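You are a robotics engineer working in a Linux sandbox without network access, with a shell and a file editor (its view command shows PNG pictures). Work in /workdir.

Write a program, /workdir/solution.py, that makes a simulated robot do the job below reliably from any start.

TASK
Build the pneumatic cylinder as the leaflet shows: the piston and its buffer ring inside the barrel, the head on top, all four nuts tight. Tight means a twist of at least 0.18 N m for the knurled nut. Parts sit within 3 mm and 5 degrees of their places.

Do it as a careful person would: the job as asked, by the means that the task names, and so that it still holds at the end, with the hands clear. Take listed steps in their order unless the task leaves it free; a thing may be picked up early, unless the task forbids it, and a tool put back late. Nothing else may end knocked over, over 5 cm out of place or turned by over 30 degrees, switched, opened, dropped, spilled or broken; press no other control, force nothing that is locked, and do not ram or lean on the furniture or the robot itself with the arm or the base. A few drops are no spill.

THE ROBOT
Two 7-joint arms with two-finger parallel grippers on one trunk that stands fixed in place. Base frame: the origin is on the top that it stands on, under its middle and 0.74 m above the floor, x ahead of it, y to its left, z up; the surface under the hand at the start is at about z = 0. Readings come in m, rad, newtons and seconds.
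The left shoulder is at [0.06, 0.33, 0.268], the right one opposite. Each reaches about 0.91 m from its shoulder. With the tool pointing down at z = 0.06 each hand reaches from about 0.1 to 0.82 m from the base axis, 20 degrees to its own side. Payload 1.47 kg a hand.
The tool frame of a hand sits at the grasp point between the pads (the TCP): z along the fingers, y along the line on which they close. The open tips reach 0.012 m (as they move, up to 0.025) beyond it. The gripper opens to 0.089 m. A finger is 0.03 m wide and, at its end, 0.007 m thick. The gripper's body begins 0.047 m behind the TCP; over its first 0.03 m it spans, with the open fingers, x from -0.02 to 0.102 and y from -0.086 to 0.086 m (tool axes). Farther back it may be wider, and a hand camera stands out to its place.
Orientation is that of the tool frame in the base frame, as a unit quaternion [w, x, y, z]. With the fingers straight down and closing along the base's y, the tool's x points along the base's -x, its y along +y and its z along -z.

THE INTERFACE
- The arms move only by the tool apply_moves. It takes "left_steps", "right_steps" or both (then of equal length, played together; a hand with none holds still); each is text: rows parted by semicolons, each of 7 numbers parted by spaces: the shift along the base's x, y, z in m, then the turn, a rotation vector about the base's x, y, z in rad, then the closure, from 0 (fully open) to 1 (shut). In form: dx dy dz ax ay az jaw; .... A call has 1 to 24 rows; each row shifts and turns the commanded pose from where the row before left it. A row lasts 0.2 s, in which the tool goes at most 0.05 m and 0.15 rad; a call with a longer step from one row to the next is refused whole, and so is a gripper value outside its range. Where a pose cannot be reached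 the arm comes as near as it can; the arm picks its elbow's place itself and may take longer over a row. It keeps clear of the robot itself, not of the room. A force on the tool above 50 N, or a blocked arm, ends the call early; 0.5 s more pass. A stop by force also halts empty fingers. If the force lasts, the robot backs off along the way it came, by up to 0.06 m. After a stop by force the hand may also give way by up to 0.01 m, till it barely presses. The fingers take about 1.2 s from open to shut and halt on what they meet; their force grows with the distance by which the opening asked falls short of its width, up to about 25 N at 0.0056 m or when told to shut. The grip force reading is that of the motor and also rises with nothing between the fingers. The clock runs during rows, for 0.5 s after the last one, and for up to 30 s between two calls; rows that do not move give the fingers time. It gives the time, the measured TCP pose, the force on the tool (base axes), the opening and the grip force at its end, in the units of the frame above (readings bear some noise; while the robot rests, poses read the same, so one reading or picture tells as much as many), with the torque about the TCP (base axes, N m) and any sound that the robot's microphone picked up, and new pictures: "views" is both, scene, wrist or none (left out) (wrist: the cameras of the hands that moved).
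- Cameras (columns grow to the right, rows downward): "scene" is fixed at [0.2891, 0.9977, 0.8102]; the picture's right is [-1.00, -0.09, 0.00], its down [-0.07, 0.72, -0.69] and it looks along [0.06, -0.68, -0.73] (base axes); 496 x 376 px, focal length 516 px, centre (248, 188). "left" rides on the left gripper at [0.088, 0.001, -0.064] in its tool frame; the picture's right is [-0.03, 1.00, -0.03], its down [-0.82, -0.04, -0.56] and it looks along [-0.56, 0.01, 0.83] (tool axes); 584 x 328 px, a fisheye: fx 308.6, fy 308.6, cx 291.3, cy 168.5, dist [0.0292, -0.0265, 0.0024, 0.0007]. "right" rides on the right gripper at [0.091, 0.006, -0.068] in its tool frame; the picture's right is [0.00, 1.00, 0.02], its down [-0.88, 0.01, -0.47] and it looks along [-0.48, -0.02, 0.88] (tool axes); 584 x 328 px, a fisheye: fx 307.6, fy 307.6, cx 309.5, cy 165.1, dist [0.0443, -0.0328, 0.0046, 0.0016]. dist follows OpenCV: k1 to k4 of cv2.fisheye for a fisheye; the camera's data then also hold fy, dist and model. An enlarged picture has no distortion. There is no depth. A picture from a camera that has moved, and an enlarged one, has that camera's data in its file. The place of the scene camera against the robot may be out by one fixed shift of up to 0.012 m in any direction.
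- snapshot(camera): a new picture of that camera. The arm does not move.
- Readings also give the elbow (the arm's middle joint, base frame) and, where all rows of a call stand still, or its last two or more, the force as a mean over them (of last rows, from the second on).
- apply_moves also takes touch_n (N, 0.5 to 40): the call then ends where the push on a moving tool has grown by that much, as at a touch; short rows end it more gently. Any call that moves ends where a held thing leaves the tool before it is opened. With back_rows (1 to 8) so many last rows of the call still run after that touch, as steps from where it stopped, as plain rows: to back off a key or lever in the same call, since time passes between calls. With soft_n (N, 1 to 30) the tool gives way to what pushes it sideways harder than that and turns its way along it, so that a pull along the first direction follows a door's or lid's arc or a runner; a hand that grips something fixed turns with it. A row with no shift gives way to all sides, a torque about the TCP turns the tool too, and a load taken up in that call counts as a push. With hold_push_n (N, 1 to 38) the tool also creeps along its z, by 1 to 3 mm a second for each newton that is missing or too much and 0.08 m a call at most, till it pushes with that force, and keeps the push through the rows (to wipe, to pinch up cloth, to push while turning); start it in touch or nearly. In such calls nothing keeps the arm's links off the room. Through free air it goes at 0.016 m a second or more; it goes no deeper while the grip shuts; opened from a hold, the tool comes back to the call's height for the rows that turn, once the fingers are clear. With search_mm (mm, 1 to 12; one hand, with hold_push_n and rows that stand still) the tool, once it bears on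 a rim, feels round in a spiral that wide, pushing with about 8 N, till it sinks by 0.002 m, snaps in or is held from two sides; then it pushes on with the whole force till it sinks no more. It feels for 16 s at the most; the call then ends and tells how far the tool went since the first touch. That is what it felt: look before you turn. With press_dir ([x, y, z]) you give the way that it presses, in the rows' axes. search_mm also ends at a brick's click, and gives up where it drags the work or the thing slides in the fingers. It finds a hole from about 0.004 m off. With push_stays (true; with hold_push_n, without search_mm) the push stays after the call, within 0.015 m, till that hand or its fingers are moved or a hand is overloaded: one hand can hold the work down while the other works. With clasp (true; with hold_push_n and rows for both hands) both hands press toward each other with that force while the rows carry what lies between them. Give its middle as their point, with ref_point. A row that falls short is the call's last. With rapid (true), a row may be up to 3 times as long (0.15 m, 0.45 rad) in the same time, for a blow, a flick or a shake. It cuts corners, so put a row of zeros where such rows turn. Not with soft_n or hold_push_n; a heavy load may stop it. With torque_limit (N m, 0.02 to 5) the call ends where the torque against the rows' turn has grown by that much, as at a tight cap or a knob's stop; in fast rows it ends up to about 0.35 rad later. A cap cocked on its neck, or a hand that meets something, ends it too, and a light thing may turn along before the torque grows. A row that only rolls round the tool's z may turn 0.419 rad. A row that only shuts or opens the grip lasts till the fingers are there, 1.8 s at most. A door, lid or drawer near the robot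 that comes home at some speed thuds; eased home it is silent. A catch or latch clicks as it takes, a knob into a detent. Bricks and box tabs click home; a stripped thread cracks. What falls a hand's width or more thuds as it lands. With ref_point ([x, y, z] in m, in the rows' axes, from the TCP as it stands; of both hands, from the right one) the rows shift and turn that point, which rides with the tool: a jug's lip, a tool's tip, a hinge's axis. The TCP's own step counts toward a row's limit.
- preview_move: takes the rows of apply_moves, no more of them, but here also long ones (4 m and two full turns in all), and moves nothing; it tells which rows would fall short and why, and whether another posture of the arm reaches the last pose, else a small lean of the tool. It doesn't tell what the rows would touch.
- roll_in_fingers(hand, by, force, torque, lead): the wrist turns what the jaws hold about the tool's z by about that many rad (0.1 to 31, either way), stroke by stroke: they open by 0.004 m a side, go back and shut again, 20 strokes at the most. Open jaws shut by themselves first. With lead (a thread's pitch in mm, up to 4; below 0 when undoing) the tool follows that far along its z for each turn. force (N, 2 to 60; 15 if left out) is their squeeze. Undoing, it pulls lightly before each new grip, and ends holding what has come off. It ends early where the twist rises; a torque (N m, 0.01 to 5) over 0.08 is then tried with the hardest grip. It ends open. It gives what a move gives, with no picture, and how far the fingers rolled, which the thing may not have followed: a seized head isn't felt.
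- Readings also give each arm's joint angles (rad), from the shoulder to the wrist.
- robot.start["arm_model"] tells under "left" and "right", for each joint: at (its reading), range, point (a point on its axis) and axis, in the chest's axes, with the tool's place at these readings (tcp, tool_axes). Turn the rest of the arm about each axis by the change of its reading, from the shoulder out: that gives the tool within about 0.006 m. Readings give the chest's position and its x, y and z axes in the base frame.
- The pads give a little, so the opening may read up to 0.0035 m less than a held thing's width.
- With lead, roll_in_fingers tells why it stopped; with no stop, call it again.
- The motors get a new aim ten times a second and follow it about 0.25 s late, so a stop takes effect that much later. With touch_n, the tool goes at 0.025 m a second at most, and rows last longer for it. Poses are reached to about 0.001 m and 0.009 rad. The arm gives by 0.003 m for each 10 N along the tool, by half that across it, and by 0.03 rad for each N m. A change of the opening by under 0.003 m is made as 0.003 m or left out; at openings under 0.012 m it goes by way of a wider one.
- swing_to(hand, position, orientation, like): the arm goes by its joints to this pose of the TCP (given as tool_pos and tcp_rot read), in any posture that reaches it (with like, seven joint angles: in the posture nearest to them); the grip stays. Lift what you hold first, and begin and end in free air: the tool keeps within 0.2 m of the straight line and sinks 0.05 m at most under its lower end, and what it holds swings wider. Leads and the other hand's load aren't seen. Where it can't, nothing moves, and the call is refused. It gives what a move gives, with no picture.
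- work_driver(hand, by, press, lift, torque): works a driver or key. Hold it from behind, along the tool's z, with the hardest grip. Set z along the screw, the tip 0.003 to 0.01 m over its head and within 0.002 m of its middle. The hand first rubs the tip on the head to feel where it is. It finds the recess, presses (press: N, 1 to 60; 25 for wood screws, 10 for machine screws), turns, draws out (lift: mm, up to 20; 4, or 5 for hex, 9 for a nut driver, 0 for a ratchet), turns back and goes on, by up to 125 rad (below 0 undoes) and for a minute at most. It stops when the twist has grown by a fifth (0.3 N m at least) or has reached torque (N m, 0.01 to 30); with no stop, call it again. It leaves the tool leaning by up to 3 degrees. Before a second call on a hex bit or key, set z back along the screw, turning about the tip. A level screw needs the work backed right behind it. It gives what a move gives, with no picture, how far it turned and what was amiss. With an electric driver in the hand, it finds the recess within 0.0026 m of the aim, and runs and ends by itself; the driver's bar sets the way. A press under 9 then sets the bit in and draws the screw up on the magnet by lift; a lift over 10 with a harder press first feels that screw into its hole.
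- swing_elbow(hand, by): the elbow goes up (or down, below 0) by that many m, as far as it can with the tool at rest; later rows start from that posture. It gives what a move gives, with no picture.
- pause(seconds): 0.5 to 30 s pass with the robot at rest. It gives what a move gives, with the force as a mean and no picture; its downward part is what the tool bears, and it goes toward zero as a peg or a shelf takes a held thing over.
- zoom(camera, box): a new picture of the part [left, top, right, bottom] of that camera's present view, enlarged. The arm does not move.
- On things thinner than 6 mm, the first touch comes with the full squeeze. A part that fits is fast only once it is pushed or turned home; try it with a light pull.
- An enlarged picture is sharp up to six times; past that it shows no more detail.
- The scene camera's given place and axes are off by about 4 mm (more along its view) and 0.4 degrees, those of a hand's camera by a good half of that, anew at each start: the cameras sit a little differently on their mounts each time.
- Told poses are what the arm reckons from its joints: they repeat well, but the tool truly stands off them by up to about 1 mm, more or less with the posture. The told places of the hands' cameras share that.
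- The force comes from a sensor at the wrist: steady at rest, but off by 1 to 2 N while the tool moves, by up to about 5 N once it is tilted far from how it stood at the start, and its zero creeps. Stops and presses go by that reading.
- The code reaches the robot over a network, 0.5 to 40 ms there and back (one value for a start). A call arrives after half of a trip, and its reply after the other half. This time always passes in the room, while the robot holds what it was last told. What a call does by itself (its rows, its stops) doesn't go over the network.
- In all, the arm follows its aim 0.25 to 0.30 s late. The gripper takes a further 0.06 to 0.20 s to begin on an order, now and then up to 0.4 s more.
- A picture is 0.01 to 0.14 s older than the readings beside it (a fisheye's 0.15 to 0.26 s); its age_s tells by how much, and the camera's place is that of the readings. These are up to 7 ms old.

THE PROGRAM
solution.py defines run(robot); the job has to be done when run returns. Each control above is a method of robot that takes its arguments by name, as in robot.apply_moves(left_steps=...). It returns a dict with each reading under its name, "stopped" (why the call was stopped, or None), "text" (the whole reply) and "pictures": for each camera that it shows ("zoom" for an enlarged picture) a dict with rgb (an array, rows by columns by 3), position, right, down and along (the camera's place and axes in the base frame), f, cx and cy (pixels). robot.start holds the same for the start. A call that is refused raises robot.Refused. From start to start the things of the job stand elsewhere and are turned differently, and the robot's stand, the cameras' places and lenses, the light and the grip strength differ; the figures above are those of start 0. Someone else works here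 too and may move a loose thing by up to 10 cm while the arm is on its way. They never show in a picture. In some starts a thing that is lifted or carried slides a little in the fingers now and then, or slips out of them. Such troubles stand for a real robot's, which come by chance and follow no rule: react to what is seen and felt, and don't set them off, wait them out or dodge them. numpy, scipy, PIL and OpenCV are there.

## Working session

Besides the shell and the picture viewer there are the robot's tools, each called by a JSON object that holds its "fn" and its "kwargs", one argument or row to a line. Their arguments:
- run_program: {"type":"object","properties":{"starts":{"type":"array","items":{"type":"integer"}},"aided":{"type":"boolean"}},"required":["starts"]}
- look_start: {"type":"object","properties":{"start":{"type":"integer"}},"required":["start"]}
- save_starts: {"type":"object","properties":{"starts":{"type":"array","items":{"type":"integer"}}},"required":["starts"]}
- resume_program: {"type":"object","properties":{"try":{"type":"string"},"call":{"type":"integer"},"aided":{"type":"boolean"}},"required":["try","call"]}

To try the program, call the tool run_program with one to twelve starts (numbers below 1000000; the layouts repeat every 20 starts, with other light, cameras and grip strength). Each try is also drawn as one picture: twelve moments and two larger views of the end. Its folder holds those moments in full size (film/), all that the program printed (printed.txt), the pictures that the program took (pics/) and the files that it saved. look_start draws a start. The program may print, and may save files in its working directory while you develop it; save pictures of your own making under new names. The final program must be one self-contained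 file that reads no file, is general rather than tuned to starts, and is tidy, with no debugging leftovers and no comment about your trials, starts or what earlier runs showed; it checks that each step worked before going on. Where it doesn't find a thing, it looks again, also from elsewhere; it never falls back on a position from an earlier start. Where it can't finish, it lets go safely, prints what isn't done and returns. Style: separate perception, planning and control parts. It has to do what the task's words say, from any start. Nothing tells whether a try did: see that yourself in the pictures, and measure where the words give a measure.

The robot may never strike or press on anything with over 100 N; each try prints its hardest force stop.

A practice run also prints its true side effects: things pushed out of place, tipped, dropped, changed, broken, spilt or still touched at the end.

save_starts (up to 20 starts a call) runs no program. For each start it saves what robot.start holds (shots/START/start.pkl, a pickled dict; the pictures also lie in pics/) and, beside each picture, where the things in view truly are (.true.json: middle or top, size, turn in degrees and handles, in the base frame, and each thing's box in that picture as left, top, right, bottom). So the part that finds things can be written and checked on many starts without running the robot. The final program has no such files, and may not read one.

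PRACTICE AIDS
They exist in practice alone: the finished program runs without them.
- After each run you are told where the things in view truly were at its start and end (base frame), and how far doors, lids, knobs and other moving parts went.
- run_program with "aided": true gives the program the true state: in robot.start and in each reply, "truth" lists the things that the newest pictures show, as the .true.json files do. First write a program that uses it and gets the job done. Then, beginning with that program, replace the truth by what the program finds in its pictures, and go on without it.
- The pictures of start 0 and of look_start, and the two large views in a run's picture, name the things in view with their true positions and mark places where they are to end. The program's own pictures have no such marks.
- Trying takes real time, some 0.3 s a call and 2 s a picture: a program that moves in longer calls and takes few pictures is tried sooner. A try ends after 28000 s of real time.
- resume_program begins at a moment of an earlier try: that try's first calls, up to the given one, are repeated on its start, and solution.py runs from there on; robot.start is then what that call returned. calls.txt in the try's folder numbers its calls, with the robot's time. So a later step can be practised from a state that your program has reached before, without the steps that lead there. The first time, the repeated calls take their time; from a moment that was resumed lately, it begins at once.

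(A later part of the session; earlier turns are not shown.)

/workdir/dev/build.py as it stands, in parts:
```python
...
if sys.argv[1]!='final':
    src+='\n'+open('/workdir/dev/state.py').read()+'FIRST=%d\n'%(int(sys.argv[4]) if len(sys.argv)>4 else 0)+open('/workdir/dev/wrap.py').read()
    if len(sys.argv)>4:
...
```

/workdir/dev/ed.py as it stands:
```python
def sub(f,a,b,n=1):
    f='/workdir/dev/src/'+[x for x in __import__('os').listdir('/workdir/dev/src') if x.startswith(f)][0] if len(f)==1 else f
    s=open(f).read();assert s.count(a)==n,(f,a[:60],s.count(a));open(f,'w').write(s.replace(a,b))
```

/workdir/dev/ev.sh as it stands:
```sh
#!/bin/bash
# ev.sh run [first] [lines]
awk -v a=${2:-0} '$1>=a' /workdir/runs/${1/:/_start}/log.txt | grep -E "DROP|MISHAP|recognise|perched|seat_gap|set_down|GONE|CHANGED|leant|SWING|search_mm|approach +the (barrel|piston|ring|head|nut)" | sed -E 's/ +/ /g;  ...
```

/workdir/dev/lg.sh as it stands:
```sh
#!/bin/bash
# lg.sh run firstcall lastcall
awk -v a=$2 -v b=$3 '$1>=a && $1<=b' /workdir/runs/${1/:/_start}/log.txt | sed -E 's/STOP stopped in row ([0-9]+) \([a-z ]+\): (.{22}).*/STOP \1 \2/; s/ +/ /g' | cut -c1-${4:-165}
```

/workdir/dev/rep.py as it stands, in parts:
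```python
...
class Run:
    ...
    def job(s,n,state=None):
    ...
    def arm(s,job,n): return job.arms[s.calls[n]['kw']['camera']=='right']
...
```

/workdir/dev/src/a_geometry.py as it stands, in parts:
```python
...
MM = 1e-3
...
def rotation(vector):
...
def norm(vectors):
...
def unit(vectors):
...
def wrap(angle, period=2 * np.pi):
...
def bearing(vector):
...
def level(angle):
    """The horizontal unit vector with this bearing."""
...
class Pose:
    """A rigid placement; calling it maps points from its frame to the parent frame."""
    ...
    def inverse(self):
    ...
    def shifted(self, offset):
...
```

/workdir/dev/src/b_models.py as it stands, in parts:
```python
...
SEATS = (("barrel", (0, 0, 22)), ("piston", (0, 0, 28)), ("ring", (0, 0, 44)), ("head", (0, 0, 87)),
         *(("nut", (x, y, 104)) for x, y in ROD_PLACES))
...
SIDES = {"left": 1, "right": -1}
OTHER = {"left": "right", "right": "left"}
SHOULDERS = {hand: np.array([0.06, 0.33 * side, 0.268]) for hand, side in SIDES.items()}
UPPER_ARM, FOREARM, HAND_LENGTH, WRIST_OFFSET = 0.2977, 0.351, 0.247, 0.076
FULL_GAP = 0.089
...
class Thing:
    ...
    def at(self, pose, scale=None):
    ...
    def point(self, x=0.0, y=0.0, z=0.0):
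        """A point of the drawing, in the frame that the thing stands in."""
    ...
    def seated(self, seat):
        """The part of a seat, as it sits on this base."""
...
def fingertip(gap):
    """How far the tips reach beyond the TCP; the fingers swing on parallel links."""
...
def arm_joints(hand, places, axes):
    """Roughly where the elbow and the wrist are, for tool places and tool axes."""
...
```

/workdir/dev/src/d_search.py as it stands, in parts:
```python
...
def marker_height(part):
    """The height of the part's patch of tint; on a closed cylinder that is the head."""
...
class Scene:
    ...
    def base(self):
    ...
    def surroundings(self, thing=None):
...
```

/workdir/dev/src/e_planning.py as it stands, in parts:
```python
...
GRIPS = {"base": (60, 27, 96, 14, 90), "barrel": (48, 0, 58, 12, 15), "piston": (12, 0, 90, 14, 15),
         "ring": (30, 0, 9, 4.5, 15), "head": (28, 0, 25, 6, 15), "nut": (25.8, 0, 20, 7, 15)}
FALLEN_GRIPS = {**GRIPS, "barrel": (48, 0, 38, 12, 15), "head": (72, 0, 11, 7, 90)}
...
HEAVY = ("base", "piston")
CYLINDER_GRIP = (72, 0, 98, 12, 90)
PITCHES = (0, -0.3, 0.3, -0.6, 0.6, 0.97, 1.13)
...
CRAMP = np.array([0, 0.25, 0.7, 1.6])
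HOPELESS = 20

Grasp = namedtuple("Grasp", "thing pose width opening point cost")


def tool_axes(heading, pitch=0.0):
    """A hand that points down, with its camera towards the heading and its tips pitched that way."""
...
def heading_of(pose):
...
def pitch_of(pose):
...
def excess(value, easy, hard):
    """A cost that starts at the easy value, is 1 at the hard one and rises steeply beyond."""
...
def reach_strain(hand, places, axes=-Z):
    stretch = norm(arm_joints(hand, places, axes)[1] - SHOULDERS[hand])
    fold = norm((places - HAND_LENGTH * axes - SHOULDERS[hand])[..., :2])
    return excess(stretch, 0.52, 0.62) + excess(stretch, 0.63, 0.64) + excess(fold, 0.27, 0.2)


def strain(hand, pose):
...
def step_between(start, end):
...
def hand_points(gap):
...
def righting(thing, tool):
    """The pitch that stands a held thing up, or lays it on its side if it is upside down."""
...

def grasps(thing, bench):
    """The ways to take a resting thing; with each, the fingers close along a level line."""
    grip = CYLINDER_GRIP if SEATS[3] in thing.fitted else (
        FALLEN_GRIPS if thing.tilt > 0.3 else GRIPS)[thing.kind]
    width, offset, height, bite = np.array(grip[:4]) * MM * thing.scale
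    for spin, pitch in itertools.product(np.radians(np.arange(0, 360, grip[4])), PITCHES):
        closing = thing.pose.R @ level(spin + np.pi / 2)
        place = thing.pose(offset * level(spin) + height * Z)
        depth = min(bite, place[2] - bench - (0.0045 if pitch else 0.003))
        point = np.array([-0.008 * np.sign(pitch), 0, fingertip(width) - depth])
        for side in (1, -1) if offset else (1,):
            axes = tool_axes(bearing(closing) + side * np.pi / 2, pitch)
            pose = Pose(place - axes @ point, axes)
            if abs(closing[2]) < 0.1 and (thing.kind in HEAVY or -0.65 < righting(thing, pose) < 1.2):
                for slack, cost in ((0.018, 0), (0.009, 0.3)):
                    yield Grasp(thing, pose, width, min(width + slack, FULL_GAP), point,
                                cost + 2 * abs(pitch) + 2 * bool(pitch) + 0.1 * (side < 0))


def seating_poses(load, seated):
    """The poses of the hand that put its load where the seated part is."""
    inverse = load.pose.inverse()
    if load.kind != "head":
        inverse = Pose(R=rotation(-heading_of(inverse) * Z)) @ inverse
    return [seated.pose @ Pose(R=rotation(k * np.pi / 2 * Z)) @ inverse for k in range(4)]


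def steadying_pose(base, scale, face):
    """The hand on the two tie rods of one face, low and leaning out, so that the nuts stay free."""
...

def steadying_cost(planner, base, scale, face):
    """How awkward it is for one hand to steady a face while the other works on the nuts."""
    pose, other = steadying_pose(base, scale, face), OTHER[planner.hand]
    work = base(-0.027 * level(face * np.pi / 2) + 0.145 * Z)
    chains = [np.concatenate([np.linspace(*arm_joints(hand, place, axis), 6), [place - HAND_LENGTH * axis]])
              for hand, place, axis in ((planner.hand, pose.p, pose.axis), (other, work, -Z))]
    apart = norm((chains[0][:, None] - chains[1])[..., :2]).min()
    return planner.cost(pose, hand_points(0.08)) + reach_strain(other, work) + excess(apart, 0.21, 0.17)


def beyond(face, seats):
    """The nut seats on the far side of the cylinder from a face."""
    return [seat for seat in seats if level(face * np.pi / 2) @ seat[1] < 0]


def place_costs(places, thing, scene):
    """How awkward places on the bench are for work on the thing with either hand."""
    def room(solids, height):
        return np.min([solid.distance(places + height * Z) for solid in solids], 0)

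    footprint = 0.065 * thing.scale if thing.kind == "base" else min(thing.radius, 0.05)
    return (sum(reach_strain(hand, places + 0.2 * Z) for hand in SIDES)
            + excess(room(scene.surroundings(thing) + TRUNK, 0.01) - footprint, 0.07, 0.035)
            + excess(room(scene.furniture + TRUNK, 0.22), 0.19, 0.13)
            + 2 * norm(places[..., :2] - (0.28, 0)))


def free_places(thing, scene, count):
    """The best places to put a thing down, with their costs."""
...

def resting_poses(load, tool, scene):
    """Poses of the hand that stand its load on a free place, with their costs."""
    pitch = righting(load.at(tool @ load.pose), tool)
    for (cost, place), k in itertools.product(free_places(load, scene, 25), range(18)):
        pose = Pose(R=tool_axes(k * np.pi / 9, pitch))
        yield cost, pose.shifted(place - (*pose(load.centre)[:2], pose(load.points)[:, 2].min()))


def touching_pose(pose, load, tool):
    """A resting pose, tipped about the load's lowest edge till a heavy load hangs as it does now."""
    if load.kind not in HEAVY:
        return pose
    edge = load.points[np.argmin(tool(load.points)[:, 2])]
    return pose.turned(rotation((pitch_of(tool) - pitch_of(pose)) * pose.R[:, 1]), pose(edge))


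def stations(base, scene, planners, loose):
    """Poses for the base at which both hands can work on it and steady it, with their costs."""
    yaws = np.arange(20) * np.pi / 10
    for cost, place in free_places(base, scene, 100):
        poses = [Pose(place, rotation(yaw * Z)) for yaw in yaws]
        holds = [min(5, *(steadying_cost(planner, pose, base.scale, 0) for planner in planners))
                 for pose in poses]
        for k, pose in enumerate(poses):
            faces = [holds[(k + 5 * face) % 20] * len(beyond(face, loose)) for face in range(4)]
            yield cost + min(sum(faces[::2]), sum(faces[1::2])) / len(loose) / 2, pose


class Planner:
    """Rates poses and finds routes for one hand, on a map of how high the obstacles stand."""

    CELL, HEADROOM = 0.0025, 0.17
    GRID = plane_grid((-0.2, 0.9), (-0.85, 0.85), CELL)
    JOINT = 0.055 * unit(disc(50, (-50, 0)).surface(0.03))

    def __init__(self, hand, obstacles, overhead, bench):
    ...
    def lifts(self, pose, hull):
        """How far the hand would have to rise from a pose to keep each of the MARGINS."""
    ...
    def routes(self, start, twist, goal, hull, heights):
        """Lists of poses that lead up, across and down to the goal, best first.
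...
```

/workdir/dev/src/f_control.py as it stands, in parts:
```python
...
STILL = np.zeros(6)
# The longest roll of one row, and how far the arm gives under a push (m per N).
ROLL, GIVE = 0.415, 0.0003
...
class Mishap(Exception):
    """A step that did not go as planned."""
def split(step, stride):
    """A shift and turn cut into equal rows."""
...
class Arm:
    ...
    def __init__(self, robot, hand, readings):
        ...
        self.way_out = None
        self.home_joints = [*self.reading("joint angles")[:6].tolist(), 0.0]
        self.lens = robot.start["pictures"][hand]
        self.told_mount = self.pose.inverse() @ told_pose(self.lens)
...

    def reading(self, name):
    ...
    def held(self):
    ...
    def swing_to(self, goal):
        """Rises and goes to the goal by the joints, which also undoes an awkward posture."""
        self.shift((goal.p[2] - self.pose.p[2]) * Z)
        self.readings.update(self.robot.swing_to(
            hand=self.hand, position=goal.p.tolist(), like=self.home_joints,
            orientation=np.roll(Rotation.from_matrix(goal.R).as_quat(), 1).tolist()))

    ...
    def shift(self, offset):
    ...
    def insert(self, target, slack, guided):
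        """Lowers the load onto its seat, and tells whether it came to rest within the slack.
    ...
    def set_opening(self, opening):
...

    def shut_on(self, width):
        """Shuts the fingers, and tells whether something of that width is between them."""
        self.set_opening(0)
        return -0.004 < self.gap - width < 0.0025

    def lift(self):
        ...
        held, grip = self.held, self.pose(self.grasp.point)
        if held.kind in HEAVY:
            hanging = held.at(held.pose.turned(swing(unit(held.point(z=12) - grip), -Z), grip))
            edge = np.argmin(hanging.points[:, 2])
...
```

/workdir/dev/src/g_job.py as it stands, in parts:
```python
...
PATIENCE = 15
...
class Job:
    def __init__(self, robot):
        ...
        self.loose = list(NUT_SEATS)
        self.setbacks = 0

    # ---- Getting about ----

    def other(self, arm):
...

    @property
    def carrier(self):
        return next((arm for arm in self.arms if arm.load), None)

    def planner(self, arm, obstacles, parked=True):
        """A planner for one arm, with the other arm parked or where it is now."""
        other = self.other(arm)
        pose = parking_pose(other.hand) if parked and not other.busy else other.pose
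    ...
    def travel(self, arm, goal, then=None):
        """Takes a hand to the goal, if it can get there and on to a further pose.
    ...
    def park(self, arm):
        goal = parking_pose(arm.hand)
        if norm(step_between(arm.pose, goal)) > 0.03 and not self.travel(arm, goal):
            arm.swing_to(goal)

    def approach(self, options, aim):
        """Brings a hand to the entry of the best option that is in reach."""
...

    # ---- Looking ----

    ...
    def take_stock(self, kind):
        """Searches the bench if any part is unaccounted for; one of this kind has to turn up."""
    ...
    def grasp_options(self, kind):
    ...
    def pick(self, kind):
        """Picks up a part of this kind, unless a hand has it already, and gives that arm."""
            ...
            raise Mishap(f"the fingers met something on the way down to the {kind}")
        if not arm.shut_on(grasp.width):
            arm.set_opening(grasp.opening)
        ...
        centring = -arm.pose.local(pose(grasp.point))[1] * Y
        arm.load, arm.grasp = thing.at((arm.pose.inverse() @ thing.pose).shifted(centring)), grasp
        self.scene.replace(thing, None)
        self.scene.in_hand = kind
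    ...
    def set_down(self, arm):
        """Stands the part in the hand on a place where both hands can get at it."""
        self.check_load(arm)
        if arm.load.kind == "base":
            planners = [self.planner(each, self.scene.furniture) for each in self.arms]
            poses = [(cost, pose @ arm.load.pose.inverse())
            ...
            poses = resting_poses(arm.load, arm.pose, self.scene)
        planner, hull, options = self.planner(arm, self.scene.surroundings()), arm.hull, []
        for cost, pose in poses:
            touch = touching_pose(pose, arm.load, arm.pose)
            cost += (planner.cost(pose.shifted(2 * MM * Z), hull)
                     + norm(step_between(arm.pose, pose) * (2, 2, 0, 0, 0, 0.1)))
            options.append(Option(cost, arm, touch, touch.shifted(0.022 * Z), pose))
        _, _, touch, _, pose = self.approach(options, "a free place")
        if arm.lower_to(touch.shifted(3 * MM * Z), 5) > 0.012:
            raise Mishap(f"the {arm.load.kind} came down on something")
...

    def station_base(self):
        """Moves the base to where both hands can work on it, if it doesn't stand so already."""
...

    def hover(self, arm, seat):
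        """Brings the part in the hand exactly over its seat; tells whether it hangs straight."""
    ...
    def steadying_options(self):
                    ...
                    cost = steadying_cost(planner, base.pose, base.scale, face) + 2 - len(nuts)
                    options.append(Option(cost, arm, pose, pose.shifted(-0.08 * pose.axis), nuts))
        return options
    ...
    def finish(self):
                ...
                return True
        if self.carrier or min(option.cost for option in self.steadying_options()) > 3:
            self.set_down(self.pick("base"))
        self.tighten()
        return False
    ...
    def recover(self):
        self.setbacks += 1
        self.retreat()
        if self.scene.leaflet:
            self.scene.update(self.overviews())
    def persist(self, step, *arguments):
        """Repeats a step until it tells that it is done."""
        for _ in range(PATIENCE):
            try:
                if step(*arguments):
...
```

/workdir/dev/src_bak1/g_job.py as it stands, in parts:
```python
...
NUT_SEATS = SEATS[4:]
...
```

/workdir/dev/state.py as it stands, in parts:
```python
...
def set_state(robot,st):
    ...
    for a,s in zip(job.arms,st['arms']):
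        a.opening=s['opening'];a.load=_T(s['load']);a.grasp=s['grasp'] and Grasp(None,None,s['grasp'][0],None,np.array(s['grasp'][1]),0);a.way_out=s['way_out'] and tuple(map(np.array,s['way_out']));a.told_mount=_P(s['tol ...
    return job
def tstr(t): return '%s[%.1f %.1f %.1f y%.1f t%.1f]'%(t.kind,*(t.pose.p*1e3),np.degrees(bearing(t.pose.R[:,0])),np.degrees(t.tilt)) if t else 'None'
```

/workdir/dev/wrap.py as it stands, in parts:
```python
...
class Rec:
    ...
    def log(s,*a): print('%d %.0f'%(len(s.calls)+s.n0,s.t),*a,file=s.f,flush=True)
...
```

```bash
cd /workdir/dev && export OMP_NUM_THREADS=1 && cat > /tmp/a.py <<'EOF'
import sys;sys.path.insert(0,'/workdir/dev')
from rep import *
R=Run('028:17');st=[m for m in R.R['marks'] if m[1]=='recover' and m[0]>=190][0];job=R.job(st[0],st[2]);arm=job.carrier;base=job.scene.base;seat=SEATS[4]
rise = (base.points[:, 2].max() + 0.021 - base.point(*seat[1])[2]) * Z
pl=job.planner(arm,job.scene.surroundings(base));p2=job.planner(arm,job.scene.surroundings(),parked=False)
for pose in seating_poses(arm.load, base.seated(seat)):
    g=pose.shifted(rise)
    print(pose.p,wrap(heading_of(pose)),strain(arm.hand,pose),pl.lifts(pose,arm.hull),len(p2.routes(arm.pose,arm.twist,g,arm.hull,np.array([arm.pose.p[2]]*2))),arm_joints(arm.hand,pose.p,pose.axis))
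print(place_costs(base.pose.p,base,job.scene),free_places(base,job.scene,1))
R=Run('028:12');last=None
for n,c in R.calls.items():
    q=c['reply'].get('right_joint angles')
    if q and (last is None or np.abs(np.array(q)-last)[:3].max()>.3) and c['name']=='apply_moves':
        print(n,q,np.round(c['reply']['right_tool_pos'],2),c['reply']['right_elbow']);last=np.array(q)
EOF
python /tmp/a.py
```

```text
[0.142 0.18  0.146] 1.5401631677647654 0.0 [0.44  0.422 0.407 0.389] 28 (array([ 0.079, -0.21 ,  0.54 ]), array([0.13 , 0.105, 0.393]))
[0.142 0.18  0.146] 3.110959494559662 0.0 [0.416 0.405 0.397 0.39 ] 28 (array([ 0.079, -0.211,  0.54 ]), array([0.13 , 0.104, 0.393]))
[0.142 0.179 0.146] -1.6014294858250278 3.6698431184273854 [0.417 0.398 0.381 0.356] 28 (array([ 0.079, -0.21 ,  0.54 ]), array([0.131, 0.104, 0.393]))
[0.143 0.18  0.146] -0.030633159030132084 0.0 [0.381 0.357 0.335 0.173] 28 (array([ 0.079, -0.21 ,  0.54 ]), array([0.13 , 0.105, 0.393]))
1.5488601955261136 [(np.float64(0.16443417455643544), array([ 0.235, -0.06 , -0.005]))]
2 [0.628, 0.22, 0.124, 1.518, -0.026, 1.405, -2.389] [0.46 0.03 0.32] [0.1492, -0.2569, 0.5431]
5 [0.274, -0.426, -0.08, 1.899, -0.033, 1.663, -1.194] [ 0.39 -0.28  0.42] [-0.0098, -0.3542, 0.5558]
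6 [-0.183, -0.724, -0.349, 2.164, -0.07, 1.358, -0.483] [ 0.34 -0.52  0.42] [-0.0981, -0.3191, 0.52]
12 [-0.044, -0.73, 0.286, 2.265, 0.091, 1.093, 0.202] [ 0.42 -0.22  0.42] [-0.097, -0.308, 0.52]
24 [-0.286, -1.007, -0.384, 2.306, -0.082, 1.421, -0.567] [ 0.26 -0.52  0.42] [-0.158, -0.286, 0.4657]
241 [0.255, 0.073, 0.48, 1.798, -0.038, 1.218, 0.051] [0.45 0.01 0.29] [0.1201, -0.2891, 0.5568]
242 [0.834, 0.745, 0.578, 1.552, -0.457, 0.981, 0.503] [0.24 0.26 0.08] [0.194, -0.14, 0.4541]
255 [0.969, 0.838, 0.171, 1.054, -0.136, 1.258, 2.227] [0.39 0.26 0.15] [0.1959, -0.117, 0.4261]
260 [0.396, -0.454, -0.183, 2.136, -0.086, 1.449, 1.155] [ 0.4  -0.28  0.34] [-0.0119, -0.3701, 0.5538]
261 [0.421, -1.323, -0.517, 2.258, -0.571, 1.641, -0.031] [ 0.26 -0.52  0.42] [-0.1789, -0.465, 0.384]
288 [1.592, -0.298, -0.899, 1.99, -0.23, 1.351, -1.141] [ 0.42 -0.1   0.31] [0.102, -0.3842, 0.558]
289 [1.56, 0.569, -0.672, 1.506, 0.374, 1.201, -2.306] [0.36 0.19 0.19] [0.0951, -0.1382, 0.493]
294 [1.911, 0.997, -1.311, 1.531, 0.977, 1.374, 1.55] [0.36 0.19 0.15] [0.0231, -0.0741, 0.4161]
298 [1.578, 0.614, -0.672, 1.569, 0.405, 1.105, -2.32] [0.36 0.19 0.15] [0.091, -0.1269, 0.4839]
313 [1.682, 1.056, -1.227, 1.272, 0.97, 1.433, 1.618] [0.41 0.21 0.15] [0.0802, -0.062, 0.397]
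314 [1.566, 0.866, -0.906, 1.307, 0.682, 1.279, -0.766] [0.41 0.21 0.15] [0.1032, -0.086, 0.4329]
319 [1.396, 0.757, -0.602, 1.309, 0.429, 1.211, -2.307] [0.41 0.21 0.15] [0.1298, -0.1059, 0.451]
324 [1.299, -0.634, -0.806, 2.107, -0.443, 1.506, -0.372] [ 0.42 -0.26  0.33] [0.0579, -0.4791, 0.5259]
325 [0.511, -1.375, -0.511, 2.251, -0.627, 1.695, 0.03] [ 0.26 -0.52  0.42] [-0.1701, -0.4891, 0.3699]
357 [1.627, -0.658, -0.817, 2.169, -0.466, 1.475, -0.944] [ 0.37 -0.15  0.31] [0.107, -0.4781, 0.5221]
358 [2.988, -0.382, -1.813, 2.018, -0.428, 1.066, -1.765] [0.3  0.1  0.19] [0.188, -0.298, 0.535]
365 [2.957, -1.07, -1.518, 1.995, -1.093, 1.417, -0.691] [0.3  0.1  0.15] [0.321, -0.326, 0.411]
380 [1.641, -1.182, -0.763, 2.208, -0.74, 1.883, -0.03] [ 0.36 -0.28  0.33] [0.114, -0.584, 0.4138]
381 [0.956, -1.583, -0.396, 2.199, -0.845, 2.007, 0.325] [ 0.26 -0.52  0.42] [-0.0929, -0.5822, 0.313]
397 [2.546, -0.668, -1.405, 2.037, -0.682, 1.307, 0.646] [0.35 0.02 0.23] [0.234, -0.3849, 0.503]
398 [3.065, -0.815, -1.58, 1.93, -0.848, 1.319, 1.004] [0.26 0.13 0.19] [0.277, -0.294, 0.469]
407 [1.342, -1.419, -0.59, 2.196, -0.859, 1.941, 0.389] [ 0.36 -0.41  0.38] [0.0238, -0.612, 0.3562]
423 [2.595, -0.817, -1.372, 2.021, -0.812, 1.405, 0.735] [0.35 0.02 0.22] [0.263, -0.3929, 0.4759]
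424 [3.061, -0.721, -1.632, 1.943, -0.77, 1.25, 0.96] [0.26 0.13 0.19] [0.2589, -0.2929, 0.4859]
433 [1.429, -1.477, -0.562, 2.19, -0.901, 2.014, 0.443] [ 0.36 -0.41  0.38] [0.047, -0.6189, 0.3401]
```

```bash
cd /workdir && n=$(grep -m1 "MISHAP the barrel" runs/028_start11/log.txt | cut -d' ' -f1); dev/lg.sh 028:11 $((n-9)) $n 175; echo; dev/ev.sh 028:11 $n 12;  echo; n=$(grep -m1 "MISHAP the nut did not catch" runs/028_start9/log.txt | cut -d' ' -f1); dev/lg.sh 028:9 $((n-11)) $n 175; dev/ev.sh 028:9 30 30
```

```text
66 114 mv l 24 d -67.0 -350.9 0.0 -> 339.3 254.8 82.9 h-1.270 p-0.005 j7 -1.07 F 0.0 0.1 -0.4 T 0.0 g 48.9 
67 118 mv l 19 d -42.7 -223.3 120.0 -> 297.2 32.4 202.6 h-1.568 p0.001 j7 -0.80 F -0.1 -0.2 -0.5 T 0.0 g 48.9 
67 118 approach the base: left cost 0.08 pitch -0.00
68 118 locate_held barrel slid [-0.4 0.2 5.8] turn [-0. -0.7 0.5] q 0.69
69 118 confirm base[295.4 30.9 -1.8 y-0.2 t0.0] moved 0.1 -0.4 0.1 score 0.86
70 120 mv l 1 d -2.0 -1.6 0.0 -> 294.8 30.7 202.5 h-1.578 p0.001 j7 -0.81 F 0.1 -0.4 -0.6 T 0.0 g 48.9 
71 120 mv l 1 d 0.0 0.0 0.0 -> 294.8 30.7 203.2 h-1.578 p0.011 j7 -0.81 F 0.2 0.0 -0.5 T 0.01 g 48.9 
72 121 mv l 1 d 0.0 0.0 -2.0 -> 295.3 30.9 200.4 h-1.578 p0.011 j7 -0.81 F 0.0 -0.1 -0.3 T 0.0 g 48.9 
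73 126 mv l 24 d 0.0 0.0 -104.3 touch_n=4 -> 295.3 30.6 102.0 h-1.578 p0.008 j7 -0.74 F -0.1 0.0 0.8 T 0.0 g 48.9 STOP 22 the force on the tool 
74 143 mv l 1 d 0.0 0.0 0.0 hold_push_n=8 search_mm=4 -> 296.3 29.4 100.7 h-1.585 p0.016 j7 -0.75 F -2.4 0.2 8.8 T 0.02 g 48.4 NOTE the left tool went since the first touch: [
75 144 mv l 10 d 0.0 0.0 -10.1 touch_n=4 -> 295.6 30.5 100.8 h-1.585 p0.017 j7 -0.75 F 0.1 -0.9 0.3 T 0.0 g 48.4 STOP 3 the force on the tool 
75 144 MISHAP the barrel did not go down onto its seat
75 144 > recover

75 144 MISHAP the barrel did not go down onto its seat
89 160 seat_gap barrel 1.0
92 168 approach the piston: left cost 1.67 pitch 0.00
111 196 seat_gap piston -0.4
114 203 approach the ring: left cost 0.41 pitch 0.00
123 214 MISHAP the ring slipped out of the fingers
128 218 rec ring[314 92 13 y101 t89.5] 0.51
128 218 rec ring[313 92 13 y97 t89.7] 0.51
128 218 rec ring[314 92 13 y101 t89.5] 0.52
137 230 seat_gap piston -0.4
137 230 seat_gap ring inf
137 230 find_perched ring[296 31 42 y-1 t0.0] 0.00

321 581 mv l 24 d 6.6 288.5 143.9 -> 234.4 65.8 186.5 h-0.473 p-0.004 j7 0.64 F -0.4 -0.5 -0.4 T -0.02 g 26.7 
322 584 mv l 9 d 2.0 86.5 1.0 -> 236.2 152.4 187.5 h0.247 p-0.002 j7 1.17 F -0.5 0.4 -0.7 T -0.02 g 26.7 
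322 584 approach the base: left cost 0.03 pitch -0.00
323 584 locate_held nut slid [-0.7 0.3 -0.5] turn [-0.1 -0. -0. ] q 0.87
324 584 confirm base[217.5 117.5 -7.9 y-166.3 t0.0] moved 0.7 -0.6 0.3 score 0.80
325 585 mv l 1 d 2.9 0.0 -7.3 -> 239.3 152.5 180.3 h0.247 p-0.002 j7 1.16 F -0.6 -0.1 0.0 T -0.01 g 26.7 
326 585 mv l 1 d 0.0 0.0 0.0 -> 239.4 152.5 180.2 h0.239 p-0.002 j7 1.15 F -0.3 0.2 -0.2 T -0.01 g 26.7 
327 588 mv l 17 d 0.0 0.0 -48.2 touch_n=4 -> 239.9 152.0 145.3 h0.239 p0.000 j7 1.16 F -0.1 -0.1 0.1 T -0.01 g 26.4 STOP 9 the force on the tool 
328 590 mv l 9 d 0.0 0.0 0.0 torque_limit=0.12 -> 239.7 152.2 145.6 h2.957 p-0.002 j7 -1.88 F -0.8 -0.2 0.4 T -0.01 g 26.4 
329 591 mv l 2 d 0.0 0.0 1.1 -> 239.5 152.4 146.3 h2.961 p-0.002 j7 -1.88 F -0.2 0.3 -0.5 T -0.01 g 26.4 
330 592 mv l 2 d 0.0 0.0 1.1 -> 239.9 152.3 147.5 h2.961 p-0.002 j7 -1.88 F -0.2 0.1 -0.2 T -0.01 g 26.4 
331 593 mv l 2 d 0.0 0.0 1.1 -> 239.8 152.3 148.4 h2.961 p-0.002 j7 -1.88 F -0.3 0.0 -0.1 T -0.02 g 26.4 
332 594 mv l 2 d 0.0 0.0 1.1 -> 239.7 152.1 150.1 h2.961 p-0.002 j7 -1.88 F -0.2 0.2 -0.3 T -0.02 g 26.4 
332 594 MISHAP the nut did not catch the thread
332 594 > recover
44 70 > set_down
60 105 approach the barrel: right cost 0.51 pitch 0.00
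68 117 MISHAP the barrel slipped out of the fingers
73 121 rec barrel[332 -218 -8 y0 t0.0] 0.63
86 147 approach the barrel: right cost 0.40 pitch 0.00
103 171 seat_gap barrel 1.8
106 177 approach the piston: right cost 0.23 pitch 0.00
126 204 seat_gap piston -0.8
129 210 approach the ring: right cost 0.26 pitch 0.00
147 230 seat_gap ring 0.1
150 235 approach the head: right cost 0.39 pitch 0.00
170 259 seat_gap head 0.0
173 266 approach the nut: right cost 0.30 pitch 0.00
183 276 MISHAP the nut slipped out of the fingers
188 281 rec nut[270 -71 -9 y0 t0.0] 0.87
188 281 rec nut[486 -395 4 y-115 t90.1] 0.74
188 281 rec nut[21 -47 4 y47 t89.8] 0.58
188 281 rec nut[481 718 -1 y-83 t70.5] 0.32
198 298 seat_gap head 0.2
201 306 approach the nut: right cost 0.28 pitch 0.00
220 332 seat_gap nut 6.2
223 341 approach the nut: right cost 1.09 pitch 0.00
241 413 approach the nut: right cost 0.32 pitch 0.00
249 422 MISHAP the nut slipped out of the fingers
254 426 rec nut[314 -112 -0 y115 t72.3] 0.91
263 441 seat_gap nut 0.8
267 451 approach the nut: right cost 0.36 pitch 0.00
287 475 seat_gap nut 6.4
290 484 approach the nut: right cost 1.09 pitch 0.00
312 569 approach the nut: left cost 0.85 pitch 0.00
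```

```bash
cd /workdir && dev/lg.sh 028:11 138 156 175 | awk '!/PREVIEW/ || c++<3' | head -24; dev/ev.sh 028:4 262 12; export OMP_NUM_THREADS=1; cat > /tmp/a.py <<'EOF'
import sys;sys.path.insert(0,'/workdir/dev')
from rep import *
R=Run('028:4');st=[m for m in R.R['marks'] if m[1]=='fit'][-1];job=R.job(st[0],st[2]);S=job.scene
print([tstr(t) for t in S.things],tstr(S.leaflet))
for o in sorted(job.grasp_options('nut'),key=lambda o:o.cost)[:40]:
    if o.purpose.opening<.04: print(o.arm.hand,'%.2f h%.2f p%.2f'%(o.cost,wrap(heading_of(o.pose)),pitch_of(o.pose)),job.planner(o.arm,S.surroundings(o.purpose.thing)).lifts(o.pose,hand_points(o.purpose.opening)))
R=Run('028:9');st=[m for m in R.R['marks'] if m[1]=='grip_nut' and m[0]==541][-1];job=R.job(st[0],st[2]);S=job.scene;arm=job.arms[0]
pl=job.planner(arm,S.surroundings(S.base));place=S.base.point(27,27,121.2)+.02*Z
for tw in np.arange(-5,6)*ROLL: print(round(tw,1),pl.lifts(Pose(place,tool_axes(bearing(place-SHOULDERS['left'])+tw)),hand_points(.032)))
print(place,arm_joints('left',place,-Z),arm_joints('right',job.arms[1].pose.p,job.arms[1].pose.axis),job.arms[1].reading('elbow'))
EOF
python /tmp/a.py
```

```text
139 233 mv r 7 d 79.6 -0.3 -0.1 -> 340.3 -519.5 419.4 h0.000 p0.352 j7 -0.43 F -0.8 -0.8 -1.0 T 0.06 g 88.9 
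141 239 mv l 20 d 27.3 478.9 222.1 -> 339.1 519.7 420.7 h0.008 p0.356 j7 -0.34 F 0.4 -0.6 -0.1 T 0.02 g 49.9 
145 243 mv l 15 d 80.9 -299.7 -0.7 -> 420.9 219.8 418.5 h0.001 p0.495 j7 0.33 F 0.5 -0.4 0.1 T 0.03 g 49.9 
147 247 mv r 14 d 79.8 299.6 0.7 -> 420.1 -220.5 420.9 h-0.001 p0.497 j7 0.25 F -0.6 -0.8 -0.8 T 0.08 g 88.9 
151 250 mv r 9 d -120.1 70.5 -0.9 -> 299.4 -149.9 420.2 h-0.000 p0.152 j7 0.42 F -0.5 -0.3 -0.5 T 0.02 g 88.9 
153 252 mv l 9 d -120.9 -70.0 1.4 -> 299.7 150.1 420.5 h-0.002 p0.152 j7 0.49 F 0.2 -0.4 0.0 T 0.0 g 49.9 
155 252 recognise ring[316.0 92.7 14.0 y-81.3 t90.8] score 0.75
269 502 MISHAP the nut slipped out of the fingers
275 508 rec nut[341 -132 3 y43 t88.9] 0.81
275 508 rec nut[450 572 3 y-176 t90.1] 0.43
275 508 rec nut[52 0 -1 y78 t70.6] 0.50
284 522 seat_gap nut 0.5
284 522 MISHAP no hand can reach the nut
295 532 seat_gap nut 0.4
295 532 MISHAP no hand can reach the nut
306 544 seat_gap nut 0.5
306 544 MISHAP no hand can reach the nut
['nut[341.6 -132.5 3.2 y43.8 t88.9]', 'base[237.8 0.3 -8.8 y34.5 t0.0]'] leaflet[453.6 -50.9 -8.7 y-94.4 t0.0]
left inf h-2.40 p0.97 [0.089 0.068 0.055 0.042]
left inf h-2.40 p1.13 [0.15  0.129 0.116 0.103]
left inf h0.74 p-0.60 [0.074 0.053 0.039 0.027]
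right inf h-2.40 p0.97 [0.089 0.068 0.055 0.042]
right inf h-2.40 p1.13 [0.15  0.129 0.116 0.103]
right inf h0.74 p-0.60 [0.074 0.053 0.039 0.027]
-2.1 [ 0.191 -0.122 -0.122 -0.122]
-1.7 [ 0.244  0.201 -0.122 -0.122]
-1.2 [ 0.244  0.216 -0.122 -0.122]
-0.8 [ 0.237  0.2   -0.088 -0.097]
-0.4 [0.282 0.267 0.256 0.245]
0.0 [0.281 0.267 0.257 0.246]
0.4 [0.263 0.25  0.241 0.234]
0.8 [0.236 0.222 0.214 0.206]
1.2 [0.219 0.185 0.174 0.163]
1.7 [ 0.244  0.216 -0.018 -0.022]
2.1 [ 0.24   0.215 -0.027 -0.039]
[0.196 0.082 0.138] (array([0.01 , 0.422, 0.547]), array([0.159, 0.149, 0.385])) (array([ 0.208, -0.138,  0.441]), array([0.394, 0.102, 0.264])) [ 0.251 -0.172  0.432]
```

```bash
cd /workdir && dev/lg.sh 028:11 156 175 175 | awk '!/PREVIEW/ || c++<3' | head -24; export OMP_NUM_THREADS=1; cat > /tmp/a.py <<'EOF'
import sys;sys.path.insert(0,'/workdir/dev')
from rep import *
import re
for d in sorted(glob.glob('/workdir/runs/02[38]_*')):
    R=Run(d.split('/')[-1]);L=open(d+'/log.txt').read()
    for m in re.finditer(r'(\d+) \d+ MISHAP the (\w+) slipped',L):
        n=int(m[1]);h='left' if 'left_steps' in R.calls[n]['kw'] else 'right';k=n
        while not(R.calls[k]['name']=='apply_moves' and 'touch_n' in R.calls[k]['kw']): k-=1
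        a,b=R.calls[k+1]['reply'],R.calls[n]['reply']
        print(d[-11:],m[2],'dt %.1f'%(b['t']-a['t']),np.round((np.array(b[h+'_tool_pos'])-a[h+'_tool_pos'])*1e3),(b['stopped'] or '')[:20])
EOF
python /tmp/a.py
```

```text
157 259 mv r 23 d -39.7 -370.0 0.0 -> 259.7 -520.1 419.7 h0.000 p0.454 j7 -0.51 F -0.3 -1.3 -0.3 T 0.1 g 88.9 
158 260 mv l 1 d 0.0 0.0 0.0 -> 299.6 150.0 420.5 h-0.002 p0.152 j7 0.49 F 0.4 -0.3 -0.1 T 0.0 g 49.9 
160 266 mv l 24 d 13.0 -36.4 -270.6 -> 311.9 113.3 150.0 h-1.414 p0.976 j7 -1.67 F -0.2 -0.7 0.5 T 0.04 g 49.9 
161 267 mv l 3 d 0.0 0.0 -65.6 -> 312.0 113.6 84.6 h-1.412 p0.972 j7 -1.92 F -0.2 -0.5 0.1 T 0.03 g 49.9 
161 267 approach the ring: left cost 6.30 pitch 0.97
164 267 confirm ring[314.6 93.3 13.8 y98.8 t87.9] moved -1.4 0.6 -0.1 score 0.88
165 268 mv l 1 d 0.0 0.7 0.0 -> 312.0 114.7 84.6 h-1.423 p0.973 j7 -1.92 F -0.3 -0.8 0.0 T 0.04 g 49.9 
166 272 mv l 14 d 0.0 0.0 -52.5 touch_n=5 -> 312.0 113.8 31.1 h-1.422 p0.972 j7 -2.09 F -0.6 -0.7 0.3 T 0.08 g 49.9 
167 273 mv l 1 d 0.0 0.0 0.0 -> 312.1 113.9 31.1 h-1.422 p0.972 j7 -2.09 F -0.3 -0.9 0.5 T 0.05 g 30.4 
168 274 mv l 2 d 0.0 0.0 15.0 -> 312.4 114.4 46.1 h-1.421 p0.971 j7 -2.04 F -0.1 -0.7 0.1 T 0.01 g 30.4 
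168 274 > set_down
169 274 locate_held ring slid [0.2 0.2 0. ] turn [-0. 0.1 0. ] q 0.86
169 274 MISHAP no hand can reach a free place
169 274 > recover
170 276 mv l 3 d 0.0 0.0 38.2 -> 312.4 113.9 84.8 h-1.422 p0.972 j7 -1.90 F -0.2 -0.5 0.0 T 0.02 g 30.4 
172 276 > fit 2
172 276 > set_down
173 276 locate_held ring slid [-0.1 0.1 -0.2] turn [ 0. 0.1 -0. ] q 0.84
173 276 MISHAP no hand can reach a free place
173 276 > recover
175 276 > fit 2
175 276 > set_down
023_start11 nut dt 5.7 [  -8. -122.   75.] stopped in row 17 (l
023_start11 nut dt 3.5 [ 28. -66.  15.] stopped in row 8 (le
028_start11 ring dt 6.1 [-209. -269.  155.] stopped in row 20 (l
/028_start4 nut dt 6.4 [ 25. 213.  40.] stopped in row 21 (r
/028_start9 barrel dt 6.1 [ 55. 258.  46.] stopped in row 19 (r
/028_start9 nut dt 4.0 [-20.  44.  16.] stopped in row 10 (r
/028_start9 nut dt 4.0 [-18.  62.  15.] stopped in row 10 (r
```

```bash
cd /workdir; export OMP_NUM_THREADS=1; cat > /tmp/a.py <<'EOF'
import sys;sys.path.insert(0,'/workdir/dev')
from rep import *
R=Run('028:11');st=[m for m in R.R['marks'] if m[1]=='recover' and m[0]==169][-1];job=R.job(st[0],st[2]);S=job.scene;arm=job.carrier
pl=job.planner(arm,S.surroundings())
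print(tstr(arm.held),righting(arm.held,arm.pose),arm.load.pose.p,fingertip(arm.gap),S.scale)
for c,p in list(resting_poses(arm.load,arm.pose,S))[:3]: print(c,p.p,pl.lifts(p.shifted(.002*Z),arm.hull),p(arm.hull)[:,2].min()-S.bench)
EOF
python /tmp/a.py
```

```text
ring[315.3 93.8 28.9 y96.7 t88.0] -0.5641938816160226 [-0.002  0.     0.027] 0.02464942817633136 1.0261183427648244
0.2022889894205841 [ 0.251 -0.09   0.018] [0.065 0.044 0.026 0.012] -0.006747937721188516
0.2022889894205841 [ 0.25  -0.084  0.018] [0.078 0.063 0.05  0.005] -0.006747937721188516
0.2022889894205841 [ 0.247 -0.079  0.018] [0.121 0.108 0.098 0.094] -0.006747937721188516
```

```bash
cd /workdir && cp -r dev/src dev/src_bak2 && cat > /tmp/e.py <<'EOF'
import sys;sys.path.insert(0,'/workdir/dev')
from ed import sub
sub('e','''Grasp = namedtuple("Grasp", "thing pose width opening point cost")''',
'''# A rough grasp serves only to get a fallen part out of a narrow place.
Grasp = namedtuple("Grasp", "thing pose width opening point cost rough")''')
sub('e','''    return excess(stretch, 0.52, 0.62) + excess(stretch, 0.63, 0.64) + excess(fold, 0.27, 0.2)''',
'''    return (excess(stretch, 0.52, 0.62) + excess(stretch, 0.63, 0.64)
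            + excess(stretch, 0.2, 0.155) + excess(fold, 0.27, 0.2))''')
s=open('/workdir/dev/src/e_planning.py').read()
a=s.index('def grasps(thing, bench):');b=s.index('def seating_poses')
sub('e',s[a:b],'''def proper_grips(thing):
    """Places, headings and widths at which level fingers take a thing as GRIPS tells."""
    grip = CYLINDER_GRIP if SEATS[3] in thing.fitted else (
        FALLEN_GRIPS if thing.tilt > 0.3 else GRIPS)[thing.kind]
    width, offset, height, bite = np.array(grip[:4]) * MM * thing.scale
    for spin in np.radians(np.arange(0, 360, grip[4])):
        closing = thing.pose.R @ level(spin + np.pi / 2)
        for side in (1, -1) if offset else (1,):
            if abs(closing[2]) < 0.1:
                place = thing.pose(offset * level(spin) + height * Z)
                yield place, bearing(closing) + side * np.pi / 2, width, bite


def rough_grips(thing):
    """Places, headings and widths at which the fingers go round the bulk of a fallen thing."""
    middle = thing.point(z=marker_height(thing))
    for heading in bearing(thing.pose.axis) + np.arange(24 * (thing.tilt > 0.3)) * np.pi / 12:
        along, across, _ = ((thing.points - middle) @ rotation(heading * Z)).T
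        across = across[abs(along) < 0.02]
        place = middle + (across.min() + across.max()) / 2 * level(heading + np.pi / 2)
        if np.ptp(across) < FULL_GAP - 0.008:
            yield place, heading, np.ptp(across), 0.008


def grasps(thing, bench):
    """The ways to take a resting thing."""
    for rough, grips in enumerate((proper_grips(thing), rough_grips(thing))):
        for (place, heading, width, bite), pitch in itertools.product(grips, PITCHES):
            depth = min(bite, place[2] - bench - (0.0045 if pitch else 0.003))
            point = np.array([-0.008 * np.sign(pitch), 0, fingertip(width) - depth])
            pose = Pose(place, tool_axes(heading, pitch)) @ Pose(-point)
            cost = 2 * abs(pitch) + 2 * bool(pitch) + rough * (5.5 + 40 * width)
            if rough or thing.kind in HEAVY or -0.65 < righting(thing, pose) < 1.2:
                for slack, extra in ((0.018, 0), (0.009, 0.3)):
                    yield Grasp(thing, pose, width, min(width + slack, FULL_GAP), point,
                                cost + extra, rough)


''')
a=s.index('def steadying_cost');b=s.index('def beyond')
sub('e',s[a:b],'''def forearm(hand, places, axis):
    """Points along the arm, from the elbow to the hand."""
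    return np.vstack([*np.linspace(*arm_joints(hand, places, axis), 6), places - HAND_LENGTH * axis])


def steadying_cost(planner, base, scale, face):
    """How awkward it is for one hand to steady a face while the other works on the nuts."""
    pose, holder, worker = steadying_pose(base, scale, face), planner.hand, OTHER[planner.hand]
    nuts = base(np.array([place for _, place in beyond(face, NUT_SEATS)]) * MM * scale) + 0.04 * Z
    apart = forearm(holder, pose.p, pose.axis)[:, None] - forearm(worker, nuts, -Z)
    return (planner.cost(pose, hand_points(0.08)) + strain(holder, pose @ STAND_OFF) / 2
            + reach_strain(worker, nuts).max() + excess(norm(apart[..., :2]).min(), 0.2, 0.168))


''')
sub('e','''HOPELESS = 20
''','''HOPELESS = 20
# From where a hand goes in to steady the cylinder.
STAND_OFF = Pose(-0.08 * Z)
''')
sub('e','''    return (sum(reach_strain(hand, places + 0.2 * Z) for hand in SIDES)
''','''    return (sum(reach_strain(hand, places + 0.2 * Z)
                + excess(norm((places - SHOULDERS[hand])[..., :2]), 0.31, 0.25) for hand in SIDES)
''')
a=s.index('def resting_poses');b=s.index('def touching_pose')
sub('e',s[a:b],'''def resting_poses(load, pitch, hull, scene, planner):
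    """Poses of the hand that put its load on a free place, with their costs.

    A load that is laid on its side needs room for the grasp that will stand it up.
    """
    for (cost, place), k in itertools.product(free_places(load, scene, 25), range(18)):
        pose = Pose(R=tool_axes(k * np.pi / 9, pitch))
        axis = pose.R @ load.pose.axis
        if axis[2] < 0.9:
            regrasp = Pose(place + 0.045 * Z, tool_axes(bearing(axis), -0.6))
            cost += min(planner.cost(regrasp, hand_points(0.07)), 5)
        yield cost, pose.shifted(place - (*pose(load.centre)[:2], pose(hull)[:, 2].min()))


''')
a=s.index('def stations');b=s.index('class Planner')
sub('e',s[a:b],'''def stations(base, places, planners, loose):
    """Poses for the base at the places, each with the cost of working on it and steadying it."""
    yaws = bearing(base.pose.R[:, 0]) + np.arange(20) * np.pi / 10
    for cost, place in places:
        poses = [Pose(place, rotation(yaw * Z)) for yaw in yaws]
        holds = [min(5, *(steadying_cost(planner, pose, base.scale, 0) for planner in planners))
                 for pose in poses]
        for k, pose in enumerate(poses):
            faces = [holds[(k + 5 * face) % 20] * len(beyond(face, loose)) for face in range(4)]
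            yield cost + min(sum(faces[::2]), sum(faces[1::2])) / len(loose) / 2, pose


''')
# control
sub('f','''        self.home_joints = [*self.reading("joint angles")[:6].tolist(), 0.0]
''','')
sub('f','like=self.home_joints','like=EASY_POSTURE')
sub('f','''# The longest roll''','''# Joint angles near which an arm is far from all its limits.
EASY_POSTURE = [0.0, -0.9, 0.0, 2.3, 0.0, 1.4, 0.0]
# The longest roll''')
sub('f','''    @property
    def busy(self):''','''    @property
    def drift(self):
        """How far the shoulder and the upper arm have crept round against each other."""
        return np.ptp(self.reading("joint angles")[[0, 2]])

    @property
    def busy(self):''')
sub('f','''        self.shift((goal.p[2] - self.pose.p[2]) * Z)
''','''        if self.pose.p[2] < goal.p[2] - 0.02:
            self.shift((goal.p[2] - self.pose.p[2]) * Z)
''')
sub('f','''    def shut_on(self, width):''','''    def shut_on(self, width, rough=False):''')
sub('f','''        return -0.004 < self.gap - width < 0.0025''','''        return (0.008 if rough else width - 0.004) < self.gap < width + 0.0025 + 0.003 * rough''')
sub('f','''        if held.kind in HEAVY:
''','''        if held.kind in HEAVY and not self.grasp.rough:
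''')
# job
sub('g','''        self.setbacks = 0

    # ---- Getting''','''        self.setbacks = 0
        self.chosen, self.shunned = [], []

    # ---- Getting''')
sub('g','''        if norm(step_between(arm.pose, goal)) > 0.03 and not self.travel(arm, goal):
            arm.swing_to(goal)''','''        arrived = norm(step_between(arm.pose, goal)) < 0.03 or self.travel(arm, goal)
        if not arrived or arm.drift > 0.4:
            arm.swing_to(goal)''')
s=open('/workdir/dev/src/g_job.py').read()
a=s.index('    def approach');b=s.index('    # ---- Looking')
sub('g',s[a:b],'''    def reluctance(self, option):
        """The cost of an option, raised for each like one that has ended badly."""
        return option.cost + sum(
            option.arm is old.arm and np.trace(option.pose.R.T @ old.pose.R) > 2.85
            and norm(option.pose.p - old.pose.p) < 0.12 for old in self.shunned)

    def approach(self, options, aim):
        """Brings a hand to the entry of the best option that is in reach."""
        options = [option for option in options if option.cost < HOPELESS]
        for attempt in range(min(len(options) + bool(options), 15)):
            option = min(options, key=self.reluctance)
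            arm = option.arm
            if not self.other(arm).busy:
                self.park(self.other(arm))
            if not arm.busy and arm.drift > (0.8 if attempt else 1.8):
                self.park(arm)
            if isinstance(option.purpose, Grasp):
                arm.set_opening(option.purpose.opening)
            if self.travel(arm, option.entry, option.pose):
                if option.entry is not option.pose:
                    arm.way_out = option.entry.p, unit(option.entry.p - option.pose.p)
                self.chosen = [option]
                return option
            self.shunned.append(option)
            options = [other for other in options if other is not option] or options
        raise Mishap(f"no hand can reach {aim}")

''')
sub('g','if not arm.shut_on(grasp.width):','if not arm.shut_on(grasp.width, grasp.rough):')
sub('g','''        arm.load, arm.grasp = thing.at((arm.pose.inverse() @ thing.pose).shifted(centring)), grasp
''','''        arm.load = thing.at((arm.pose.inverse() @ thing.pose).shifted(centring))
        arm.grasp = grasp._replace(width=min(grasp.width, arm.gap))
''')
a=s.index('        if arm.load.kind == "base":\n            planners');b=s.index('        for cost, pose in poses:')
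sub('g',s[a:b],'''        planner, hull, options = self.planner(arm, self.scene.surroundings()), arm.hull, []
        if arm.load.kind == "base":
            poses = [(cost, pose @ arm.load.pose.inverse()) for cost, pose
                     in self.stations(arm.held, free_places(arm.load, self.scene, 100))]
        else:
            pitch = pitch_of(arm.pose) if arm.grasp.rough else righting(arm.held, arm.pose)
            poses = resting_poses(arm.load, np.clip(pitch, -0.7, 1.25), hull, self.scene, planner)
''')
a=s.index('    def station_base');b=s.index('    def hover')
sub('g',s[a:b],'''    def stations(self, base, places):
        planners = [self.planner(arm, self.scene.furniture) for arm in self.arms]
        return stations(base, places, planners, self.loose)

    def station_base(self, tolerance=0.8):
        """Moves the base to where both hands can work on it, if it doesn't stand so already."""
        self.take_stock("base")
        if base := self.scene.base:
            here = place_costs(base.pose.p, base, self.scene), base.pose.p
            bar = next(self.stations(base, [here]))[0] - tolerance
            places = [entry for entry in free_places(base, self.scene, 100) if entry[0] < bar]
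            if all(cost > bar for cost, _ in self.stations(base, places)):
                return True
        self.set_down(self.pick("base"))
        return True

''')
sub('g','pose.shifted(-0.08 * pose.axis), nuts','pose @ STAND_OFF, nuts')
sub('g','''        if self.carrier or min(option.cost for option in self.steadying_options()) > 3:
            self.set_down(self.pick("base"))
''','''        if self.carrier or self.setbacks > 1 or min(
                option.cost for option in self.steadying_options()) > 3:
            self.setbacks = 0
            self.set_down(self.pick("base"))
''')
sub('g','''        self.setbacks += 1
''','''        self.setbacks += 1
        self.shunned += self.chosen
''')
sub('g','''        for _ in range(PATIENCE):
''','''        self.shunned = []
        for _ in range(PATIENCE):
''')
sub('/workdir/dev/state.py','np.array(s[\'grasp\'][1]),0)','np.array(s[\'grasp\'][1]),0,0)')
EOF
python /tmp/e.py && export OMP_NUM_THREADS=1 && python dev/build.py final && python - <<'EOF'
import pickle
L=pickle.load(open('/workdir/dev/layouts.pkl','rb'))
for t in L[12]: print({k:v for k,v in t.items() if k!='box'}) if t['name'].split()[-1] in('base','leaflet','barrel') else 0
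EOF
grep -m3 -E "gauge " runs/028_start12/log.txt | cut -c1-150; head -c 1500 dev/plan.py
```

```text
2037 lines
unused: {'ROD_TOP', 'run'}
{'name': 'cylinder base', 'centre': [0.363, 0.22, 0.054], 'size': [0.118, 0.092, 0.113], 'yaw': -66.0, 'tilt': 0, 'foot_top_z': [-0.003, 0.11]}
{'name': 'cylinder barrel', 'centre': [0.475, 0.385, 0.033], 'size': [0.049, 0.049, 0.071], 'yaw': 67.0, 'tilt': 0, 'foot_top_z': [-0.003, 0.068]}
{'name': 'cylinder leaflet', 'centre': [0.469, -0.016, 0.125], 'size': [0.406, 0.186, 0.256], 'yaw': -135.0, 'tilt': 0, 'foot_top_z': [-0.003, 0.254]}
22 33   gauge True bench -2.7 scale 1.0113 base[371.0 223.2 -2.7 y114.7 t0.0]
33 57   gauge True bench -2.1 scale 1.0122 base[371.4 223.8 -2.1 y114.6 t0.0]
from load import *
LAY=pickle.load(open('/workdir/dev/layouts.pkl','rb'))
def true_scene(n):
    T=truth({'truth':LAY[n]});S=Scene();S.bench=T['base'][0]['foot_top_z'][0];S.scale=T['base'][0]['size'][2]/.1113
    for k,ts in T.items():
        for t in ts:
            R=rotation(np.radians(t['yaw'])*Z)
            if k=='leaflet':
                L=Thing(k,Pose(R=R),t['size'][0]/.42);S.leaflet=L.shifted(np.array(t['centre'])-L.centre).resting_on(S.bench)
            else: S.things.append(Thing(k,Pose(np.array([*t['centre'][:2],S.bench])+(R@Y*.0092*S.scale if k=='base' else 0),R),S.scale))
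    return S
def other(h): return 'left' if h=='right' else 'right'
def planner(S,h,without=None,op=None):
    o=other(h);op=op or parking_pose(o)
    return Planner(h,S.surroundings(without)+TRUNK+link_solids(o,op)+[s.placed(op) for s in hand_solids(.07)]+[disc(115,(190,345),at=SHOULDERS[o][:2]/MM),disc(62,(190,330),at=SHOULDERS[h][:2]/MM)],S.bench)
if __name__=='__main__':
  for n in map(int,sys.argv[1:]) if sys.argv[1:] else range(20):
    S=true_scene(n);t0=time.time();out=''
    def best(th):
        o=[]
        for h in SIDES:
            P=planner(S,h,th);H={}
            for g in grasps(th,S.bench):
                if g.opening not in H: H[g.opening]=hand_points(g.opening)
                o.append((P.cost(g.pose,H[g.opening])+g.cost,h,g))
        c,h,g=min(o,key=lambda e:e[0]);return ' %s:%s%.1f%s'%(th.kind[:3],h[0],c,'p%.1f'%pitch_of(g.pose) if abs(pitch_of(g.pose))>.01 else '')
  
```

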